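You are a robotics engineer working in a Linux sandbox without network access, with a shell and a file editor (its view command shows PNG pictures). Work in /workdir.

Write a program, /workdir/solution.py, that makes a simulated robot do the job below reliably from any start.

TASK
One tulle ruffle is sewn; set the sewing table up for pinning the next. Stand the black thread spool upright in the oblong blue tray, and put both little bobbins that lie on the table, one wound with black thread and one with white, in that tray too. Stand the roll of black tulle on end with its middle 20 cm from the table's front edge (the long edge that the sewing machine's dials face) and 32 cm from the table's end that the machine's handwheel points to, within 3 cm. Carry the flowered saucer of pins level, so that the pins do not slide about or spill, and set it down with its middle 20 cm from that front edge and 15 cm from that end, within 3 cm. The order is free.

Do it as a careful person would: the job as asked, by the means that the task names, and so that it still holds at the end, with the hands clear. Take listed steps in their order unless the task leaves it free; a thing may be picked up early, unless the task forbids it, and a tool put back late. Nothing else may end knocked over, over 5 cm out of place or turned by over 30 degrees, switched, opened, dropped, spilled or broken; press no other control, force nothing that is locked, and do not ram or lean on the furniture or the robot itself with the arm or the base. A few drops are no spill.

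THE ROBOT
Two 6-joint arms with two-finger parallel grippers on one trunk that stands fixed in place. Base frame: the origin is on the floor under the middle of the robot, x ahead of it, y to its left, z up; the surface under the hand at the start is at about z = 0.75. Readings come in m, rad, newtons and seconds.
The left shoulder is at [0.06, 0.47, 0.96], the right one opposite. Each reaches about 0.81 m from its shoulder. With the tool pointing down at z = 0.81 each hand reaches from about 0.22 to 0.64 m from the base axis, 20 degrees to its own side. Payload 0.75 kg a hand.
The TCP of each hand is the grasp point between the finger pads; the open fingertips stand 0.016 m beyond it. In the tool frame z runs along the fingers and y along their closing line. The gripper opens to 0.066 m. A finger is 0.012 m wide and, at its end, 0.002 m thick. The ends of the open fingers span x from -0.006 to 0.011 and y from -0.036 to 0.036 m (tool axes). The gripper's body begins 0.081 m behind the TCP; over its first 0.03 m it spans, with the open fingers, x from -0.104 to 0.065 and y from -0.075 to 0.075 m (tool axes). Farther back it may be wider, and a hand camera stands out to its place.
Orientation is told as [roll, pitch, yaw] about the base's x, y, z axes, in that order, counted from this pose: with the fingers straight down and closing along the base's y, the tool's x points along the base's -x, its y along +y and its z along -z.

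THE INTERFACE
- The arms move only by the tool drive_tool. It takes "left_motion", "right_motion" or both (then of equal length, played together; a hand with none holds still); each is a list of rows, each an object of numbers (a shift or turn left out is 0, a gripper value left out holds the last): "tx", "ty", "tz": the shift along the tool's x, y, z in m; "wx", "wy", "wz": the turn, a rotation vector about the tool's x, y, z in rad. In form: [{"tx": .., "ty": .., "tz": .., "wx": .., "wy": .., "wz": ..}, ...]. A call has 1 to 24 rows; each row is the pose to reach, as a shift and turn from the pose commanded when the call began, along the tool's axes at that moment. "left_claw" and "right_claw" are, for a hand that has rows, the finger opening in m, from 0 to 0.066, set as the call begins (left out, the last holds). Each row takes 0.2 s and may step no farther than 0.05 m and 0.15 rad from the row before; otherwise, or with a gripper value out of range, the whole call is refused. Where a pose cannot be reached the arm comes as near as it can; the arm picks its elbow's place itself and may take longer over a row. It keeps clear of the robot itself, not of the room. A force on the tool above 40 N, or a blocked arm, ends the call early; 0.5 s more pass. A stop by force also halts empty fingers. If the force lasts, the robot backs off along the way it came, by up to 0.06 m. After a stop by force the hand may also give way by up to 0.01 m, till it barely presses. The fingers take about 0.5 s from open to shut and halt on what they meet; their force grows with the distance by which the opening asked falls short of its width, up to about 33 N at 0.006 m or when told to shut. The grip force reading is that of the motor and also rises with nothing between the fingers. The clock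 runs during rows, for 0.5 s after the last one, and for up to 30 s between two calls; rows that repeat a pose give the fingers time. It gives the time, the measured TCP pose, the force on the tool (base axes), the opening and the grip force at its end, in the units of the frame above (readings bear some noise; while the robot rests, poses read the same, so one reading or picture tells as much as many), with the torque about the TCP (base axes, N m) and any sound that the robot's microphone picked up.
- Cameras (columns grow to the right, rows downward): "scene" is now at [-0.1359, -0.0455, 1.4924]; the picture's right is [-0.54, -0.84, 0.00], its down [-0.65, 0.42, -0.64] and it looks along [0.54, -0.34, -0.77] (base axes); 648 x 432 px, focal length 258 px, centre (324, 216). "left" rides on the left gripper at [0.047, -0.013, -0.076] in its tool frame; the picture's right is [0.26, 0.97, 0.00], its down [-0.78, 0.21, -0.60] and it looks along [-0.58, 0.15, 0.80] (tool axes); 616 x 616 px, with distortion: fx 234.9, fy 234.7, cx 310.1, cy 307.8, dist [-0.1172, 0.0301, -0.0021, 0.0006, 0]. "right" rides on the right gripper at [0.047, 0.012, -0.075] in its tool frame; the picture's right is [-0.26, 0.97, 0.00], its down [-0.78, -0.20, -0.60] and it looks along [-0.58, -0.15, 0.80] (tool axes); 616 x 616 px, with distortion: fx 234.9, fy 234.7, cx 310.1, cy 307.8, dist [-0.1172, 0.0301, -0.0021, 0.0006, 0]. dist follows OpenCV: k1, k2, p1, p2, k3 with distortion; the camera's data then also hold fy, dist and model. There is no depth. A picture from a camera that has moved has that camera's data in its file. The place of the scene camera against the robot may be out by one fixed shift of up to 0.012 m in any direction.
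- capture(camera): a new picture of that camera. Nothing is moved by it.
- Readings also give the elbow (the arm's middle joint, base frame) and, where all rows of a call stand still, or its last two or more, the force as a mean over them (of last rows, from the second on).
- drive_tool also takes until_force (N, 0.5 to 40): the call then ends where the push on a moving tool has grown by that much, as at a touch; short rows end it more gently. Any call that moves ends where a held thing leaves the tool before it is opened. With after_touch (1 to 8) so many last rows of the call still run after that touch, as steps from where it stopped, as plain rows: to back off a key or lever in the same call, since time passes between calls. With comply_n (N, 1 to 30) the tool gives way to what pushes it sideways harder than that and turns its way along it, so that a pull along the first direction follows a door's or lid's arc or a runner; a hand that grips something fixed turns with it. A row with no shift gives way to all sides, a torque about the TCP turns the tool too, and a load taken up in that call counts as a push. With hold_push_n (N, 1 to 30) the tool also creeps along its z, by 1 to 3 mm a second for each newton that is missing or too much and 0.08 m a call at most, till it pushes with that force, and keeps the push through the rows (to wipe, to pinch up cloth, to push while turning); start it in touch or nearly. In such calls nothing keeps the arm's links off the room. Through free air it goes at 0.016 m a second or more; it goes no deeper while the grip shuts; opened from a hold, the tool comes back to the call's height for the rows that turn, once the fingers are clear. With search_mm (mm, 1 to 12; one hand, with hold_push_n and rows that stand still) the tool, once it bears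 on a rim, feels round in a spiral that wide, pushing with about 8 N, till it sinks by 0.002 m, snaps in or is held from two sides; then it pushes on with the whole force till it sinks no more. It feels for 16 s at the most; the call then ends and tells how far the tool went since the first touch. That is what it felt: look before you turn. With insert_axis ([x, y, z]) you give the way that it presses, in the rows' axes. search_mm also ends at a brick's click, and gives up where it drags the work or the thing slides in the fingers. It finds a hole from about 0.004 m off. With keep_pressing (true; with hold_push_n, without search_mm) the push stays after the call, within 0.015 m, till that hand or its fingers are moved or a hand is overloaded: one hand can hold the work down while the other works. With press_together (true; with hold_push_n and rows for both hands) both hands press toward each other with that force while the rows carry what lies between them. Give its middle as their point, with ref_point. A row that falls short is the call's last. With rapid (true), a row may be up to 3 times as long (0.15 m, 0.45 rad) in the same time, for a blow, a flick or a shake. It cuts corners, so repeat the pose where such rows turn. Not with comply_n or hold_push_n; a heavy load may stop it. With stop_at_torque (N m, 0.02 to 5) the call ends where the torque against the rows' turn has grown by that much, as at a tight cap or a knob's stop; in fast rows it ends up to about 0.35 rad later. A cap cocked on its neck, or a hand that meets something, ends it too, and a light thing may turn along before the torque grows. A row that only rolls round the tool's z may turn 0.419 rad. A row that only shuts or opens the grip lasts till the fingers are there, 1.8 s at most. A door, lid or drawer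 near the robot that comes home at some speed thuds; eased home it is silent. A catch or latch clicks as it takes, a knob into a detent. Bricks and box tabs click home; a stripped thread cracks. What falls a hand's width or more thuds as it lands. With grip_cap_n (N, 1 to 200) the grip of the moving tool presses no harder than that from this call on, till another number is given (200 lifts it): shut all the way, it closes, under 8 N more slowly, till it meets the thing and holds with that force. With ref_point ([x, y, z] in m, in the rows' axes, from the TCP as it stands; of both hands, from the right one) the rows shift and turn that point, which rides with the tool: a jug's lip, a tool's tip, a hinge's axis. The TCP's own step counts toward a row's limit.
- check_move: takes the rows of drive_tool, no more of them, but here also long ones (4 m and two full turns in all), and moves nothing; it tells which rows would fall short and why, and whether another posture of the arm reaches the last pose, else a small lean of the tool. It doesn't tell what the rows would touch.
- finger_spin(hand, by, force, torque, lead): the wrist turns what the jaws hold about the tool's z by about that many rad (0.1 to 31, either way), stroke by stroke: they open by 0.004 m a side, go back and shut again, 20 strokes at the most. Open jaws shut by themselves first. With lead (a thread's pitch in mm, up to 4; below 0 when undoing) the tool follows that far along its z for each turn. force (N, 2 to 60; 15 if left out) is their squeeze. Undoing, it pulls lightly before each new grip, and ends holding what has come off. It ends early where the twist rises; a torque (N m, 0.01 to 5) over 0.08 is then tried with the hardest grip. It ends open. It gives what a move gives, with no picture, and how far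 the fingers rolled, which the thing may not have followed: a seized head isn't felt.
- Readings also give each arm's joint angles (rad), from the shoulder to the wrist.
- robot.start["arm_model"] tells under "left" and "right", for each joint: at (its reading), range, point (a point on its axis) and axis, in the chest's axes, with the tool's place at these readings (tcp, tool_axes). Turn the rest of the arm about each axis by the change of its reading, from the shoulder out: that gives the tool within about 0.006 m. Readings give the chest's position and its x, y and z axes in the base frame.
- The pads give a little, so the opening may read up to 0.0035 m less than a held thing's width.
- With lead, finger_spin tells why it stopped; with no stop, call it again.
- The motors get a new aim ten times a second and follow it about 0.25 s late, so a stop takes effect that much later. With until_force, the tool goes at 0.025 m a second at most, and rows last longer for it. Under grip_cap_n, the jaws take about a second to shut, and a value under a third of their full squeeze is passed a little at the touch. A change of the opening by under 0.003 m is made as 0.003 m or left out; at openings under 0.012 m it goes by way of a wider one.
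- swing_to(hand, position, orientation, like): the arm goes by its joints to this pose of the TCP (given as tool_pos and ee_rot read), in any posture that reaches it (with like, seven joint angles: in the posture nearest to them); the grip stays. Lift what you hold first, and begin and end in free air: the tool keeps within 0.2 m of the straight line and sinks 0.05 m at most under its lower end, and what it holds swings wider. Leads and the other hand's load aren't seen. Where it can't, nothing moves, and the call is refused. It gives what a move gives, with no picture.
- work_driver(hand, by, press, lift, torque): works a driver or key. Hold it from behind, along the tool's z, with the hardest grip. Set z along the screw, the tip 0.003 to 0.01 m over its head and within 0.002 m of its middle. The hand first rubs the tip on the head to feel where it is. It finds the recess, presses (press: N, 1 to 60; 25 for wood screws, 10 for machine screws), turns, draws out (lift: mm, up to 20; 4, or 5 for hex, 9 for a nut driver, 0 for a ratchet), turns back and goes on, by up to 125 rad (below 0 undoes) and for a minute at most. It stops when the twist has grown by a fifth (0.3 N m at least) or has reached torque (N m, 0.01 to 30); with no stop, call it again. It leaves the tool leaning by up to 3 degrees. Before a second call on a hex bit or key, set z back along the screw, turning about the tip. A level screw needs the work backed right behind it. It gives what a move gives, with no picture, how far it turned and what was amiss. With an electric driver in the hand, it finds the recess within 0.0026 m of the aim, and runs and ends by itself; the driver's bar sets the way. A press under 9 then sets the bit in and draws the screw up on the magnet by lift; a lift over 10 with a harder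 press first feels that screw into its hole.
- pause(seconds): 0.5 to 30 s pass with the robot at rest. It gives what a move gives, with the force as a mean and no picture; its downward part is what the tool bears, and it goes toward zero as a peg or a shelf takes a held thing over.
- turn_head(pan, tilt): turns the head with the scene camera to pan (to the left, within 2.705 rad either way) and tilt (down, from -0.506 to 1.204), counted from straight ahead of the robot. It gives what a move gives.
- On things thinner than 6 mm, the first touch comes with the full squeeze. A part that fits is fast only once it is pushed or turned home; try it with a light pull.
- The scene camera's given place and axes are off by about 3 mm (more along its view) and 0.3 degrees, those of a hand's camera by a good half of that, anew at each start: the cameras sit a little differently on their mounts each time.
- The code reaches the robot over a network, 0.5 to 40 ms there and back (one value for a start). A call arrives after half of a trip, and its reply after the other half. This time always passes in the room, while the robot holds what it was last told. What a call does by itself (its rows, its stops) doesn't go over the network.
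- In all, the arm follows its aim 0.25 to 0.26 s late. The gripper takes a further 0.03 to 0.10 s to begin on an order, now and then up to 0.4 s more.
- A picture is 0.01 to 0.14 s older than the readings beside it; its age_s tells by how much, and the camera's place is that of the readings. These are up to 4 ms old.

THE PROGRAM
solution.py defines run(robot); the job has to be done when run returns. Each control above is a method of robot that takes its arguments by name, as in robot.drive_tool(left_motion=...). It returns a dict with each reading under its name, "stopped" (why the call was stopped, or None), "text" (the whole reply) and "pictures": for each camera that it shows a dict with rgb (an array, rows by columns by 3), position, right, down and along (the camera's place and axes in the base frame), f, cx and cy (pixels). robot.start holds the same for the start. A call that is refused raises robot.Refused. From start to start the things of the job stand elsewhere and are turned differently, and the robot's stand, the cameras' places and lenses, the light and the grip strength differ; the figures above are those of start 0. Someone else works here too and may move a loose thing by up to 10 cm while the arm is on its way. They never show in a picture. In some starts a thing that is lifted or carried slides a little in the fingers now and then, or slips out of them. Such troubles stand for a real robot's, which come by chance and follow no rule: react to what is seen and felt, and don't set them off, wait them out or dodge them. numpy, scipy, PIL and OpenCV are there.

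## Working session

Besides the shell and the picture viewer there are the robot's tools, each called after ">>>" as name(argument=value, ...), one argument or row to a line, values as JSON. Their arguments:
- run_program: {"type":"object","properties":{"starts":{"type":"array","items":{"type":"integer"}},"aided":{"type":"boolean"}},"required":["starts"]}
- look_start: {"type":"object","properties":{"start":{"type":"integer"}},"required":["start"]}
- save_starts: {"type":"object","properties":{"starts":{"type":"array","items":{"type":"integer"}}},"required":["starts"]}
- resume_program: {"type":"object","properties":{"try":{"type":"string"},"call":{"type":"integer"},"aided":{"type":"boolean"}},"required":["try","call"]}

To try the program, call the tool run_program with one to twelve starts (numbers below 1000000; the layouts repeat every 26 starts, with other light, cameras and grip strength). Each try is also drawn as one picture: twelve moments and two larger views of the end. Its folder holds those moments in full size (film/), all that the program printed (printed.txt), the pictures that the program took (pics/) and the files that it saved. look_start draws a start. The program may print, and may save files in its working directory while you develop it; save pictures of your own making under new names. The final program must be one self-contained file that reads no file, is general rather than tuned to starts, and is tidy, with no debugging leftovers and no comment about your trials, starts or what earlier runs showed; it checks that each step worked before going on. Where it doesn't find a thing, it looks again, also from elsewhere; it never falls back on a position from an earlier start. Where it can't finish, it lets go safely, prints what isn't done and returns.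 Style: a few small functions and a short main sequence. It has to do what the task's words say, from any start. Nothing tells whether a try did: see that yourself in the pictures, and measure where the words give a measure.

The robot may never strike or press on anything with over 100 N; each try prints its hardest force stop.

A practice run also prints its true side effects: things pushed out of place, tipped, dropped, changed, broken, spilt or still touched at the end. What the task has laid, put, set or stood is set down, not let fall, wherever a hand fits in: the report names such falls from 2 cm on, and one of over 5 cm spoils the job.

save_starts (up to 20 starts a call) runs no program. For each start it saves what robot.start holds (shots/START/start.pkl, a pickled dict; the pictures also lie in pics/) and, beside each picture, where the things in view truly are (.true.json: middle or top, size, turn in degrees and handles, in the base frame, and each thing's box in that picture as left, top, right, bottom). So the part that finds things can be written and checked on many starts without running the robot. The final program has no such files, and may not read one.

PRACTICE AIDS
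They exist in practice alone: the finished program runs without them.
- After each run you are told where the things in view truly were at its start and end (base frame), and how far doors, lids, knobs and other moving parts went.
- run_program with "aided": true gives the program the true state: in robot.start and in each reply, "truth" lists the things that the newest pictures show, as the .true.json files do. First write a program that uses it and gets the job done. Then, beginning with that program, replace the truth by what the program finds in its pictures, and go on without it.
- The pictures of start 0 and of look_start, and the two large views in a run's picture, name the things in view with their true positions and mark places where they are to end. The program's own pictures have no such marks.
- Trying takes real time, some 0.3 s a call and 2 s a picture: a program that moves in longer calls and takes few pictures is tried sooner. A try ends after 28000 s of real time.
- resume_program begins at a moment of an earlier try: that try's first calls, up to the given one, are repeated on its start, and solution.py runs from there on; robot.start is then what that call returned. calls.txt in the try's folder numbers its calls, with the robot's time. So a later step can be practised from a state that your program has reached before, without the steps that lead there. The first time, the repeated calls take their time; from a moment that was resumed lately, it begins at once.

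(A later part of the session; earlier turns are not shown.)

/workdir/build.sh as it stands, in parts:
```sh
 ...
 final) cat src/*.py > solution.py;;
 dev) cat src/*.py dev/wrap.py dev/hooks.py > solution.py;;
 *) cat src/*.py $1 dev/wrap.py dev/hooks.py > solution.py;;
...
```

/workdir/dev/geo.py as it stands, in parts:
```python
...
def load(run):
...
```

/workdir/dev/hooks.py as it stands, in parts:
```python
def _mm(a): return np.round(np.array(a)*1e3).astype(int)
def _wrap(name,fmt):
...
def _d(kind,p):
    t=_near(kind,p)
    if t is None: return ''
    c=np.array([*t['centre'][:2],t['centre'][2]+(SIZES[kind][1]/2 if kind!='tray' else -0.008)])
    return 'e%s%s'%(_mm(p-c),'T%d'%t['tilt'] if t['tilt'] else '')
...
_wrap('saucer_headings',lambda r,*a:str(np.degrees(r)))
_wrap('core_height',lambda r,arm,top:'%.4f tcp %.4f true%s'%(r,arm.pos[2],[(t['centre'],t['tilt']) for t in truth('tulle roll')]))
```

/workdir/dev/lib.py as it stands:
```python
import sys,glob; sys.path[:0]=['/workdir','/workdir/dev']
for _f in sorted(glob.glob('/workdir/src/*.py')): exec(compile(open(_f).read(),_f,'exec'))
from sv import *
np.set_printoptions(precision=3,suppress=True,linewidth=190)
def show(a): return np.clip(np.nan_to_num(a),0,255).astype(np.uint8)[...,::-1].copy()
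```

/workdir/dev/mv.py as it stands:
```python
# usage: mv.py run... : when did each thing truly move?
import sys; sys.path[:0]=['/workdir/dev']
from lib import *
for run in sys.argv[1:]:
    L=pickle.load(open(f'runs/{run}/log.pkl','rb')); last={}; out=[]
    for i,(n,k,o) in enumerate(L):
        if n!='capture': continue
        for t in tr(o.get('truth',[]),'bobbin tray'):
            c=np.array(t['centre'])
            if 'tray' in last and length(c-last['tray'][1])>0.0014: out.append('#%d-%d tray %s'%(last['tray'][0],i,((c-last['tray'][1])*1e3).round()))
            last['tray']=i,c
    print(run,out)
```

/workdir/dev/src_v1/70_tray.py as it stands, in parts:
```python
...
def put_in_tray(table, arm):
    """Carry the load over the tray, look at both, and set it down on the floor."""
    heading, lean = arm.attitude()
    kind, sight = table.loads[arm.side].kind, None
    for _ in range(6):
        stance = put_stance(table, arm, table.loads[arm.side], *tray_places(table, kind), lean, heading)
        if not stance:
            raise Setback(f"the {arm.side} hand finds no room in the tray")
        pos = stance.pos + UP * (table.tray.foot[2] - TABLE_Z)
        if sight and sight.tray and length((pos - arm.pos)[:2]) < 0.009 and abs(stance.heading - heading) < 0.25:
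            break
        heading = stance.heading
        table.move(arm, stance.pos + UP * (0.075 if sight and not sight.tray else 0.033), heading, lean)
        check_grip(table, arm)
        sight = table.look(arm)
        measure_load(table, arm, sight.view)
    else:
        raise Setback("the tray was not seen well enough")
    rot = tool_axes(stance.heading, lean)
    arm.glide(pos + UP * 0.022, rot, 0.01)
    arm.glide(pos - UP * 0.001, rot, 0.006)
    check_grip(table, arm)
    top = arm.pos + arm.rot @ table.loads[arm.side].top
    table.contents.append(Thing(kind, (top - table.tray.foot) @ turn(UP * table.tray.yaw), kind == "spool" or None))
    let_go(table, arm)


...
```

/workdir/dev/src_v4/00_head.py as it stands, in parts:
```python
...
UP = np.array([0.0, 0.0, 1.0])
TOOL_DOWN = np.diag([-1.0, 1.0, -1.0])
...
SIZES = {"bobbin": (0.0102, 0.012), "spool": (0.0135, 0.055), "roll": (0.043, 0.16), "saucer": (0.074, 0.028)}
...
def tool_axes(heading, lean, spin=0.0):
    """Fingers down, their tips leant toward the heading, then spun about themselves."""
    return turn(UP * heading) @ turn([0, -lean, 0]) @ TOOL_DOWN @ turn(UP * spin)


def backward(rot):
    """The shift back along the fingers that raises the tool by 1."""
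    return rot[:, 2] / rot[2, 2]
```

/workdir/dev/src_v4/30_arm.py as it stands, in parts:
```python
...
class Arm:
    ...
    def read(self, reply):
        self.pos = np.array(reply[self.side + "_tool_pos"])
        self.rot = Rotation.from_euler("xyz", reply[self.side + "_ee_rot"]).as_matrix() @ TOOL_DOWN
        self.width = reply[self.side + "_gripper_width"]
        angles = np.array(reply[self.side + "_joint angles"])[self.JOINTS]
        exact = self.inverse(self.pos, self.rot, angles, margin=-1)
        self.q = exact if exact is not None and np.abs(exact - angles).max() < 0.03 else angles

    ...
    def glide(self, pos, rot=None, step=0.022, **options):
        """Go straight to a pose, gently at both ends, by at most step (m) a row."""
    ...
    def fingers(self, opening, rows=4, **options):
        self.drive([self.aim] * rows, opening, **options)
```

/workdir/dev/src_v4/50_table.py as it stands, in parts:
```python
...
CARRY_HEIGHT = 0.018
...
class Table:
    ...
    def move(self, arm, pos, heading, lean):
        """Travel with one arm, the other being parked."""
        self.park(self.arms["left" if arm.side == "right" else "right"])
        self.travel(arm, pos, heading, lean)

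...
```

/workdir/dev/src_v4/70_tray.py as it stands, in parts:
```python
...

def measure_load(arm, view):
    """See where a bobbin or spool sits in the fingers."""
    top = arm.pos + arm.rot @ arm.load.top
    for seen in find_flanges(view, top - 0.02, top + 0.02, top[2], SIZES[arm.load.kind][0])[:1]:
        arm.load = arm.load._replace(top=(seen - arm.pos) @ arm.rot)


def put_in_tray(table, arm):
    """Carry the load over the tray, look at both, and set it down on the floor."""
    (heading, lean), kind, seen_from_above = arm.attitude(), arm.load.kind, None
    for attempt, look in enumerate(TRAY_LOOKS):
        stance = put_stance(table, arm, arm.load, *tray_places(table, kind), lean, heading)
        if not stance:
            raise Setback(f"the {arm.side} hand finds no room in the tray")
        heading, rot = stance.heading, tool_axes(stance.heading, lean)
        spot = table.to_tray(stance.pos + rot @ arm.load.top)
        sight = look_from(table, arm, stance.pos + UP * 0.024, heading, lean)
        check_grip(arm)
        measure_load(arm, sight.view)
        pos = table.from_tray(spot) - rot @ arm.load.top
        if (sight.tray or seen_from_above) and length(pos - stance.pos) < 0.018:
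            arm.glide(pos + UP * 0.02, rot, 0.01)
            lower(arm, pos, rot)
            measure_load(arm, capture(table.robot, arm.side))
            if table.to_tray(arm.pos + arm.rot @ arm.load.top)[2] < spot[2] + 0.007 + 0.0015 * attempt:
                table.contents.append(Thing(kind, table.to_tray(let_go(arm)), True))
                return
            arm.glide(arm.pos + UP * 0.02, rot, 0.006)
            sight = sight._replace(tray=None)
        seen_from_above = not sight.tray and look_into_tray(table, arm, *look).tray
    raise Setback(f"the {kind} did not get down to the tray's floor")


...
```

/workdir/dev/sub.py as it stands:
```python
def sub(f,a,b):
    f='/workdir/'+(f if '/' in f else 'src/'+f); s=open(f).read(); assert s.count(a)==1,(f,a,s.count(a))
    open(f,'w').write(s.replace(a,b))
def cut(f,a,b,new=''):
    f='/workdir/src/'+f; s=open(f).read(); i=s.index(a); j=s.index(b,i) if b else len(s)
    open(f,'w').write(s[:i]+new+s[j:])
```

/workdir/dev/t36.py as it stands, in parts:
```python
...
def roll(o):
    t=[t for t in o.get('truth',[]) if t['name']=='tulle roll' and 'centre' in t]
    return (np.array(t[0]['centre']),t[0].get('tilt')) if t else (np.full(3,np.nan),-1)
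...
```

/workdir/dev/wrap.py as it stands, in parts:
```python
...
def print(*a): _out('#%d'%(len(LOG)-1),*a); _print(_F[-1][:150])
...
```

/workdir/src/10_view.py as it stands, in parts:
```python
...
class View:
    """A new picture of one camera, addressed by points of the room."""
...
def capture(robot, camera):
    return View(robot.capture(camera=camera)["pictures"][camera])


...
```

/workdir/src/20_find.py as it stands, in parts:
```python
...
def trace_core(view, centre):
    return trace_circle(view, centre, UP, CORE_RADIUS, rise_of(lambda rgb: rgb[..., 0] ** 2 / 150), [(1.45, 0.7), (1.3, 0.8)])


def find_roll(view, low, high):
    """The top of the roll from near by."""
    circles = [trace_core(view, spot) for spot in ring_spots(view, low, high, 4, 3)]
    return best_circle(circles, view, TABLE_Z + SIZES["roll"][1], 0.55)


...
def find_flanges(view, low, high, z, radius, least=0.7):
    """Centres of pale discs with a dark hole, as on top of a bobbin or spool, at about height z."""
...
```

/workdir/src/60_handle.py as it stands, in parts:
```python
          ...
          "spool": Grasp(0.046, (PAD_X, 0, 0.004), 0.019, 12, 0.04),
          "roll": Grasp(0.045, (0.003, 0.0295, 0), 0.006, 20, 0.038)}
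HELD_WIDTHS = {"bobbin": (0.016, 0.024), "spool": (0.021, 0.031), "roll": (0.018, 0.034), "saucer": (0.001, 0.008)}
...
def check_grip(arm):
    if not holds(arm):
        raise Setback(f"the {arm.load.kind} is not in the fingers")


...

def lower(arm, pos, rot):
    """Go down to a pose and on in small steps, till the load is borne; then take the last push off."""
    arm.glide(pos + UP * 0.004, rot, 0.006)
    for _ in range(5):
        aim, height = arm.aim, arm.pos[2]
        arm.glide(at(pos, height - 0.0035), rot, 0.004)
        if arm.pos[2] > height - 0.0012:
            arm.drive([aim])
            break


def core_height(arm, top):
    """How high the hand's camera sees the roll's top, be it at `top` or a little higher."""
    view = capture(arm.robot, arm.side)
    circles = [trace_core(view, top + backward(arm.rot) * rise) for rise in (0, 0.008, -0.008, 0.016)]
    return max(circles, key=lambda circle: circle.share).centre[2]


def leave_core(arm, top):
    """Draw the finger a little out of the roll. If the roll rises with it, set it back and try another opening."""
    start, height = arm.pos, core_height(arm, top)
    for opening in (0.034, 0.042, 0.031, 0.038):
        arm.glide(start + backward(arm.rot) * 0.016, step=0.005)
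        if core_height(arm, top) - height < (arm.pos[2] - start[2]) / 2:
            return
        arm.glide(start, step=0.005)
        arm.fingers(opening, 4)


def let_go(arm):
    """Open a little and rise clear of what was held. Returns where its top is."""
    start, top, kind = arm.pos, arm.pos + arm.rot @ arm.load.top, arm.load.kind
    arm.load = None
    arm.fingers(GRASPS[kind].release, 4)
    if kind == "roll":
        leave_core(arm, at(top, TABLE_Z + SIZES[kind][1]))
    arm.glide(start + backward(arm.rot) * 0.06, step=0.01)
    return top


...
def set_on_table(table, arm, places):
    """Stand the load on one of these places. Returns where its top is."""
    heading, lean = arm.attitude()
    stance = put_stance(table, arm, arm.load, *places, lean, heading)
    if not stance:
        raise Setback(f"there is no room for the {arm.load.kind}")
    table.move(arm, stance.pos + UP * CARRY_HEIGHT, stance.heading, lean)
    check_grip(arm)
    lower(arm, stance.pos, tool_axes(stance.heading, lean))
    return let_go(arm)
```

```bash
cd /workdir && python3 dev/mv.py 032_start135 032_start138 032_start142 032_start140 032_start131 032_start145; grep -v "follow_saucer\|watch_saucer\|find_saucer" runs/032_start135/trace.txt | cut -c1-220 | head -60
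```

```text
032_start135 ['#40-46 tray [5. 0. 0.]', '#61-68 tray [ 3. -1.  0.]', '#68-74 tray [2. 3. 0.]']
032_start138 ['#34-42 tray [ 1. -1.  0.]', '#42-48 tray [2. 1. 0.]']
032_start142 ['#34-41 tray [ 1. -1.  0.]', '#41-47 tray [-5.  4.  0.]', '#85-91 tray [0. 2. 0.]']
032_start140 ['#107-113 tray [-3. -3.  0.]']
032_start131 ['#60-68 tray [ 1. -1.  0.]', '#68-74 tray [-4. -1.  0.]']
032_start145 ['#42-50 tray [-2. -3.  0.]']
#3-4 survey roll [ 546 -240  910]e[6 0 0] saucer [ 709 -288  778]e[9 0 0] tray [331 212 750]e[9 1 0]
#3-8 find_corner [ 178 -422  750] 0.0 e[ 8 -2  0]
#10 look l tcp[310 220 951] tray [328 211 750]e[6 0 0] | b[269  57 763]e[9 0 1] b[287  13 761]e[10 -1 -1] sY[360 344 811]e[ 0 -4  7] sK[432 218 814]e[-3  1 10] | in 
#12 look l tcp[298  60 950] tray None | b[266  56 764]e[ 6 -1  2] b[284  14 766]e[7 0 4] sY[355 338 812]e[ -5 -10   7] | in 
#15 look r tcp[ 300 -163  951] tray None | b[267   0 759]e[-10 -14  -3] b[247  42 756]e[-13 -15  -6] | in 
#18 look l tcp[347 204 880] tray [326 210 750]e[ 4 -1  0] | b[269  57 762]e[9 0 0] b[286  15 761]e[ 9  1 -1] sY[361 344 807]e[ 1 -4  2] sK[435 217 808]e[0 0 3] | in 
#19-18 plan_transfer bobbin left h-15 l0 c0.1 tot2.2 end[330 180 766]
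#22 look l tcp[274  55 834] tray None | b[264  56 761]e[ 4 -1 -1] b[282  14 760]e[ 5  0 -2] | in 
#24 look l tcp[270  54 791] tray None | b[264  56 760]e[ 4 -1 -2] | in 
#26 look l tcp[267  57 765] tray None | b[264  57 759]e[ 4  0 -3] | in 
#19-27 pick_up w0.0185 top[3 0 5] tcp[266  56 764]
#29-28 put_stance h-80 c2.6 pos[331 178 771]
#33 look l tcp[332 178 797] tray [322 207 750]e[ 0 -4  0] |  | in 
#34-33 measure_load w0.0185 top[4 0 6] e[ 1 -3 -2]T1
#35-39 lower off[ 2 -2 -3]
#41-40 measure_load w0.0185 top[3 0 5] e[ 2 -3 -2]
#46 look l tcp[342 202 880] tray [332 211 750]e[5 0 0] | b[286  15 761]e[ 9  1 -1] sY[360 344 807]e[ 0 -4  3] sK[433 217 809]e[-2  0  4] | in b[  0 -33  17]
#47-46 plan_transfer bobbin left h-4 l0 c0.1 tot2.4 end[328 241 766]
#50 look l tcp[291  16 832] tray None | b[281  13 761]e[ 4 -1 -1] | in 
#52 look l tcp[287  11 792] tray None | b[281  13 760]e[ 4 -1 -2] | in 
#54 look l tcp[285  16 765] tray None | b[281  14 759]e[ 4  0 -3] | in 
#47-55 pick_up w0.0199 top[4 0 5] tcp[285  14 764]
#57-56 put_stance h-80 c2.8 pos[328 237 771]
#61 look l tcp[329 237 797] tray [330 207 750]e[ 3 -4  0] |  | in b[  0 -35  10]
#62-61 measure_load w0.0199 top[4 0 5] e[ 1 -3  0]T1
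#63-67 lower off[ 2 -2 -2]
#69-68 measure_load w0.0199 top[4 0 5] e[ 1 -3 -1]
#74 look l tcp[349 201 883] tray [337 213 750]e[5 0 0] | sY[361 344 807]e[ 1 -4  2] sK[434 217 808]e[-1  0  4] | in b[-3 25 16] b[ -1 -33  18]
#75-74 plan_transfer spool left h-10 l0 c0.0 tot2.7 end[346 211 809]
#77 look l tcp[440 217 877] tray [336 211 750]e[ 4 -2  0] | sY[362 344 805]e[ 2 -4  0] sK[438 216 806]e[ 3 -1  2] | in b[  1 -33  14]
#79 look l tcp[445 217 835] tray [335 211 750]e[ 3 -2  0] | sK[438 216 805]e[ 3 -1  0] | in 
#81 look l tcp[440 213 788] tray [334 212 750]e[ 2 -1  0] | sK[437 216 804]e[ 2 -1 -1] | in 
#75-82 pick_up w0.0252 top[  4   0 -17] tcp[440 213 787]
#84-83 put_stance h17 c2.7 pos[347 211 792]
#87 look l tcp[346 212 819] tray [336 214 750]e[4 1 0] |  | in b[ -1 -33  15] b[-3 26 16]
#88-87 measure_load w0.0252 top[  4  -1 -17] e[ 2  0 -2]
#89-93 lower off[ 1  0 -3]
#95-94 measure_load w0.0245 top[  5  -1 -18] e[ 2  0 -1]
#100 look l tcp[355 208 882] tray [336 213 750]e[4 0 0] | sY[360 344 808]e[ 0 -4  3] | in b[-2 25 16] b[  0 -33  17] s[11 -3 59]
#101-103 survey roll [ 546 -238  910]e[6 2 0] saucer [ 708 -288  778]e[8 0 0] tray [336 213 750]e[4 0 0]
#104-103 plan_transfer roll right h-22 l8 c1.5 tot1.8 end[ 378 -102  910]
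#107-106 find_roll [ 539 -244  906]e[-1 -4 -4] 1.00
#109-108 find_roll [ 538 -243  906]e[-2 -3 -4] 0.72
#111-110 find_roll None
#104-111 pick_up w0.0255 top[ 3 30 -7] tcp[ 530 -273  900]
#113-112 put_stance h2 c0.3 pos[ 375 -136  903]
#115-120 lower off[ 2  0 -5]
#122-122 core_height 0.9049 tcp 0.8980 true[([0.371, -0.1, 0.83], 0)]
#124-124 core_height 0.9046 tcp 0.9142 true[([0.371, -0.1, 0.83], 0)]
#126-127 survey roll [378 -98 910]e[7 2 0] saucer [ 709 -288  778]e[9 0 0] tray [336 213 750]e[4 0 0]
#128-128 survey roll [378 -98 910]e[7 2 0] saucer [ 708 -288  778]e[8 0 0] tray [336 213 750]e[4 0 0]
#129-128 saucer_headings [45. 75.]
#137-136 saucer_headings [45. 75.]
#168-168 survey roll [378 -98 910]e[7 2 0] saucer [ 379 -272  778]e[ 8 -1  0] tray [336 213 750]
#170 look l tcp[356 205 879] tray [336 212 750]e[ 4 -1  0] | sY[361 344 807]e[ 1 -4  3] | in b[-2 26 16] b[  0 -32  17] s[11 -3 59]
#171-172 survey roll [378 -98 910]e[7 2 0] saucer [ 379 -272  778]e[ 8 -1  0] tray [336 212 750]
#173-173 survey roll [378 -98 910]e[7 2 0] saucer [ 379 -272  778]e[ 8 -1  0] tray [336 212 750]
```

```bash
cd /workdir && python3 - <<'E'
import sys; sys.path[:0]=['/workdir/dev']
from sub import *
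sub('60_handle.py','(0.003, 0.0295, 0), 0.006, 20, 0.038)','(0.003, 0.0295, 0), 0.010, 20, 0.038)')
cut('60_handle.py','def core_height(arm, top):','def let_go','''def leave_core(arm, top):
    """Draw the finger a little out of the roll. If the roll rises with it, set it back and try another opening."""
    start, before = arm.pos, follow_core(capture(arm.robot, arm.side), top)
    for opening in (0.034, 0.042, 0.031, 0.038):
        arm.glide(start + backward(arm.rot) * 0.016, step=0.005)
        after = follow_core(capture(arm.robot, arm.side), top + UP * 0.008)
        if after.centre[2] - before.centre[2] < (arm.pos[2] - start[2]) / 2:
            return
        arm.glide(start, step=0.005)
        arm.fingers(opening, 4)


''')
sub('20_find.py','''def find_roll(view, low, high):''','''def follow_core(view, centre):
    """The roll's core near a guess. With a finger in it, the trace needs a close guess of its height, so some are tried."""
    return max((trace_core(view, centre + UP * rise) for rise in (0, 0.008, -0.008, -0.016)), key=lambda circle: circle.share)


def find_roll(view, low, high):''')
s=open('dev/hooks.py').read(); s=s[:s.index("_wrap('core_height'")]
s+='''_wrap('follow_core',lambda r,view,top:'%s%s %.2f'%(_mm(r.centre),_d('roll',r.centre),r.share))\n'''
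open('dev/hooks.py','w').write(s)
E
cat > dev/t39.py <<'E'
# how well is the core traced with a finger in it?  guess = planned load
from lib import *
import os
from scipy.spatial.transform import Rotation as Ro
def rollt(o):
    t=[t for t in o.get('truth',[]) if t['name']=='tulle roll' and 'centre' in t]
    return (np.array(t[0]['centre']),t[0]['tilt']) if t else (None,0)
for run in sorted(glob.glob('/workdir/runs/032*')):
    run=os.path.basename(run); L=load(run)
    for i,(n,k,o) in enumerate(L):
        if k.get('grip_cap_n')==20:
            s='right' if 'right_claw' in k else 'left'
            j=next(j for j in range(i,len(L)) if L[j][0]=='capture'); o=L[j][2]
            R=Ro.from_euler('xyz',o[s+'_ee_rot']).as_matrix()@TOOL_DOWN; p=np.array(o[s+'_tool_pos'])
            top=p+R@(0.003,0.0295,0)+UP*0.006; v=View(o['pictures'][s]); c,t=rollt(o)
            print(run,'T',t,'true dz %.0f'%((c[2]+.08-top[2])*1e3),end=' | ')
            for rise in (0,0.008,-0.008,-0.016):
                c=trace_core(v,top+UP*rise); print('%s %.2f'%(((c.centre-top)@R*1e3).round(),c.share),end=' | ')
            print(np.degrees(follow_core(v,top).normal[:2]).round())
E
cd dev; python3 t39.py
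```

```text
032_start131 T 0 true dz -2 | [ 1.  2. -2.] 0.61 | [-1.  3. -1.] 0.53 | [ 1.  3. -0.] 0.47 | [1. 3. 3.] 0.53 | [-7. -1.]
032_start132 T 0 true dz 1 | [ 1.  1. -1.] 0.58 | [ 0.  1. -1.] 0.47 | [ 1.  1. -1.] 0.58 | [-0.  3.  6.] 0.50 | [-6. -4.]
032_start134 T 3 true dz 3 | [ 2.  1. -3.] 0.56 | [ 2.  1. -2.] 0.50 | [2. 2. 1.] 0.47 | [11. -4. -4.] 0.25 | [-8. -2.]
032_start135 T 0 true dz 6 | [ 1.  3. -2.] 0.58 | [  7.  -0. -22.] 0.39 | [2. 3. 2.] 0.44 | [2. 3. 6.] 0.33 | [-12.  -5.]
032_start136 T 6 true dz -8 | [ 10.  -3. -12.] 0.33 | [ 14.  -3. -26.] 0.19 | [ 15.  -3. -17.] 0.39 | [ 0. -7. 12.] 0.64 | [-8.  2.]
032_start136 T 1 true dz 7 | [-1.  1. -3.] 0.64 | [-1.  1. -3.] 0.64 | [-1.  1. -3.] 0.64 | [-1.  1.  3.] 0.44 | [ -5. -10.]
032_start138 T 3 true dz -12 | [ 5. -7. 10.] 0.58 | [ 15.  -4. -27.] 0.22 | [ 5. -7. 10.] 0.61 | [ 5. -7. 10.] 0.67 | [-7. -2.]
032_start138 T 5 true dz -10 | [ 5. -5.  6.] 0.53 | [ 16.  -3. -31.] 0.31 | [ 3. -5.  9.] 0.69 | [ 3. -5.  9.] 0.69 | [-6. -5.]
032_start138 T 0 true dz 0 | [ 2.  1. -0.] 0.67 | [ 2.  1. -1.] 0.64 | [ 2.  1. -1.] 0.67 | [2. 1. 0.] 0.67 | [ -4. -10.]
032_start140 T 0 true dz 4 | [ 1.  6. -2.] 0.58 | [ 10.  -6. -25.] 0.31 | [ 1.  6. -2.] 0.61 | [ 1.  6. -1.] 0.47 | [-13.  -4.]
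032_start141 T 0 true dz 4 | [-2.  1. -3.] 0.58 | [-1.  1. -3.] 0.58 | [-0.  2.  5.] 0.47 | [-0.  1.  4.] 0.42 | [-4. -1.]
032_start142 T 5 true dz -3 | [ 0. -3.  5.] 0.61 | [ 10.  -3. -25.] 0.28 | [ 0. -3.  5.] 0.58 | [ 0. -2.  9.] 0.47 | [-6.  2.]
032_start142 T 0 true dz 3 | [-2.  3. -1.] 0.58 | [-2.  3. -1.] 0.61 | [-2.  2. -2.] 0.61 | [-2.  3. -1.] 0.61 | [-4. -5.]
032_start144 T 0 true dz 4 | [ 4.  0. -3.] 0.56 | [ 3.  0. -3.] 0.56 | [ 3.  0. -3.] 0.61 | [3. 2. 3.] 0.42 | [-8. -3.]
032_start145 T 1 true dz 8 | [ 2.  5. -2.] 0.56 | [  6.   0. -18.] 0.39 | [ 3.  4. -3.] 0.50 | [ 2.  5. -2.] 0.47 | [-5. -2.]
032_start147 T 0 true dz 1 | [ 1.  1. -1.] 0.50 | [  5.   1. -14.] 0.39 | [ 1.  1. -1.] 0.47 | [ 1.  1. -2.] 0.44 | [ -6. -10.]
```

```bash
cd /workdir && python3 - <<'E'
import sys; sys.path[:0]=['/workdir/dev']
from sub import *
cut('70_tray.py','def measure_load','def put_in_tray')
sub('60_handle.py','''def lower(arm, pos, rot):''','''def measure_load(arm, view):
    """See where a bobbin, spool or roll sits in the fingers."""
    kind, top = arm.load.kind, arm.pos + arm.rot @ arm.load.top
    if kind == "roll":
        seen = [circle.centre for circle in [follow_core(view, top)] if circle.share > 0.5]
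    else:
        seen = find_flanges(view, top - 0.02, top + 0.02, top[2], SIZES[kind][0])
    if seen:
        arm.load = arm.load._replace(top=(seen[0] - arm.pos) @ arm.rot)


def lower(arm, pos, rot):''')
sub('60_handle.py','''    table.move(arm, stance.pos + UP * CARRY_HEIGHT, stance.heading, lean)
    check_grip(arm)
    lower(arm, stance.pos, tool_axes(stance.heading, lean))
''','''    rot = tool_axes(stance.heading, lean)
    top = stance.pos + rot @ arm.load.top
    table.move(arm, stance.pos + UP * CARRY_HEIGHT, stance.heading, lean)
    check_grip(arm)
    measure_load(arm, capture(table.robot, arm.side))
    lower(arm, top - rot @ arm.load.top, rot)
''')
E
./build.sh dev
```

```text
(no output)
```

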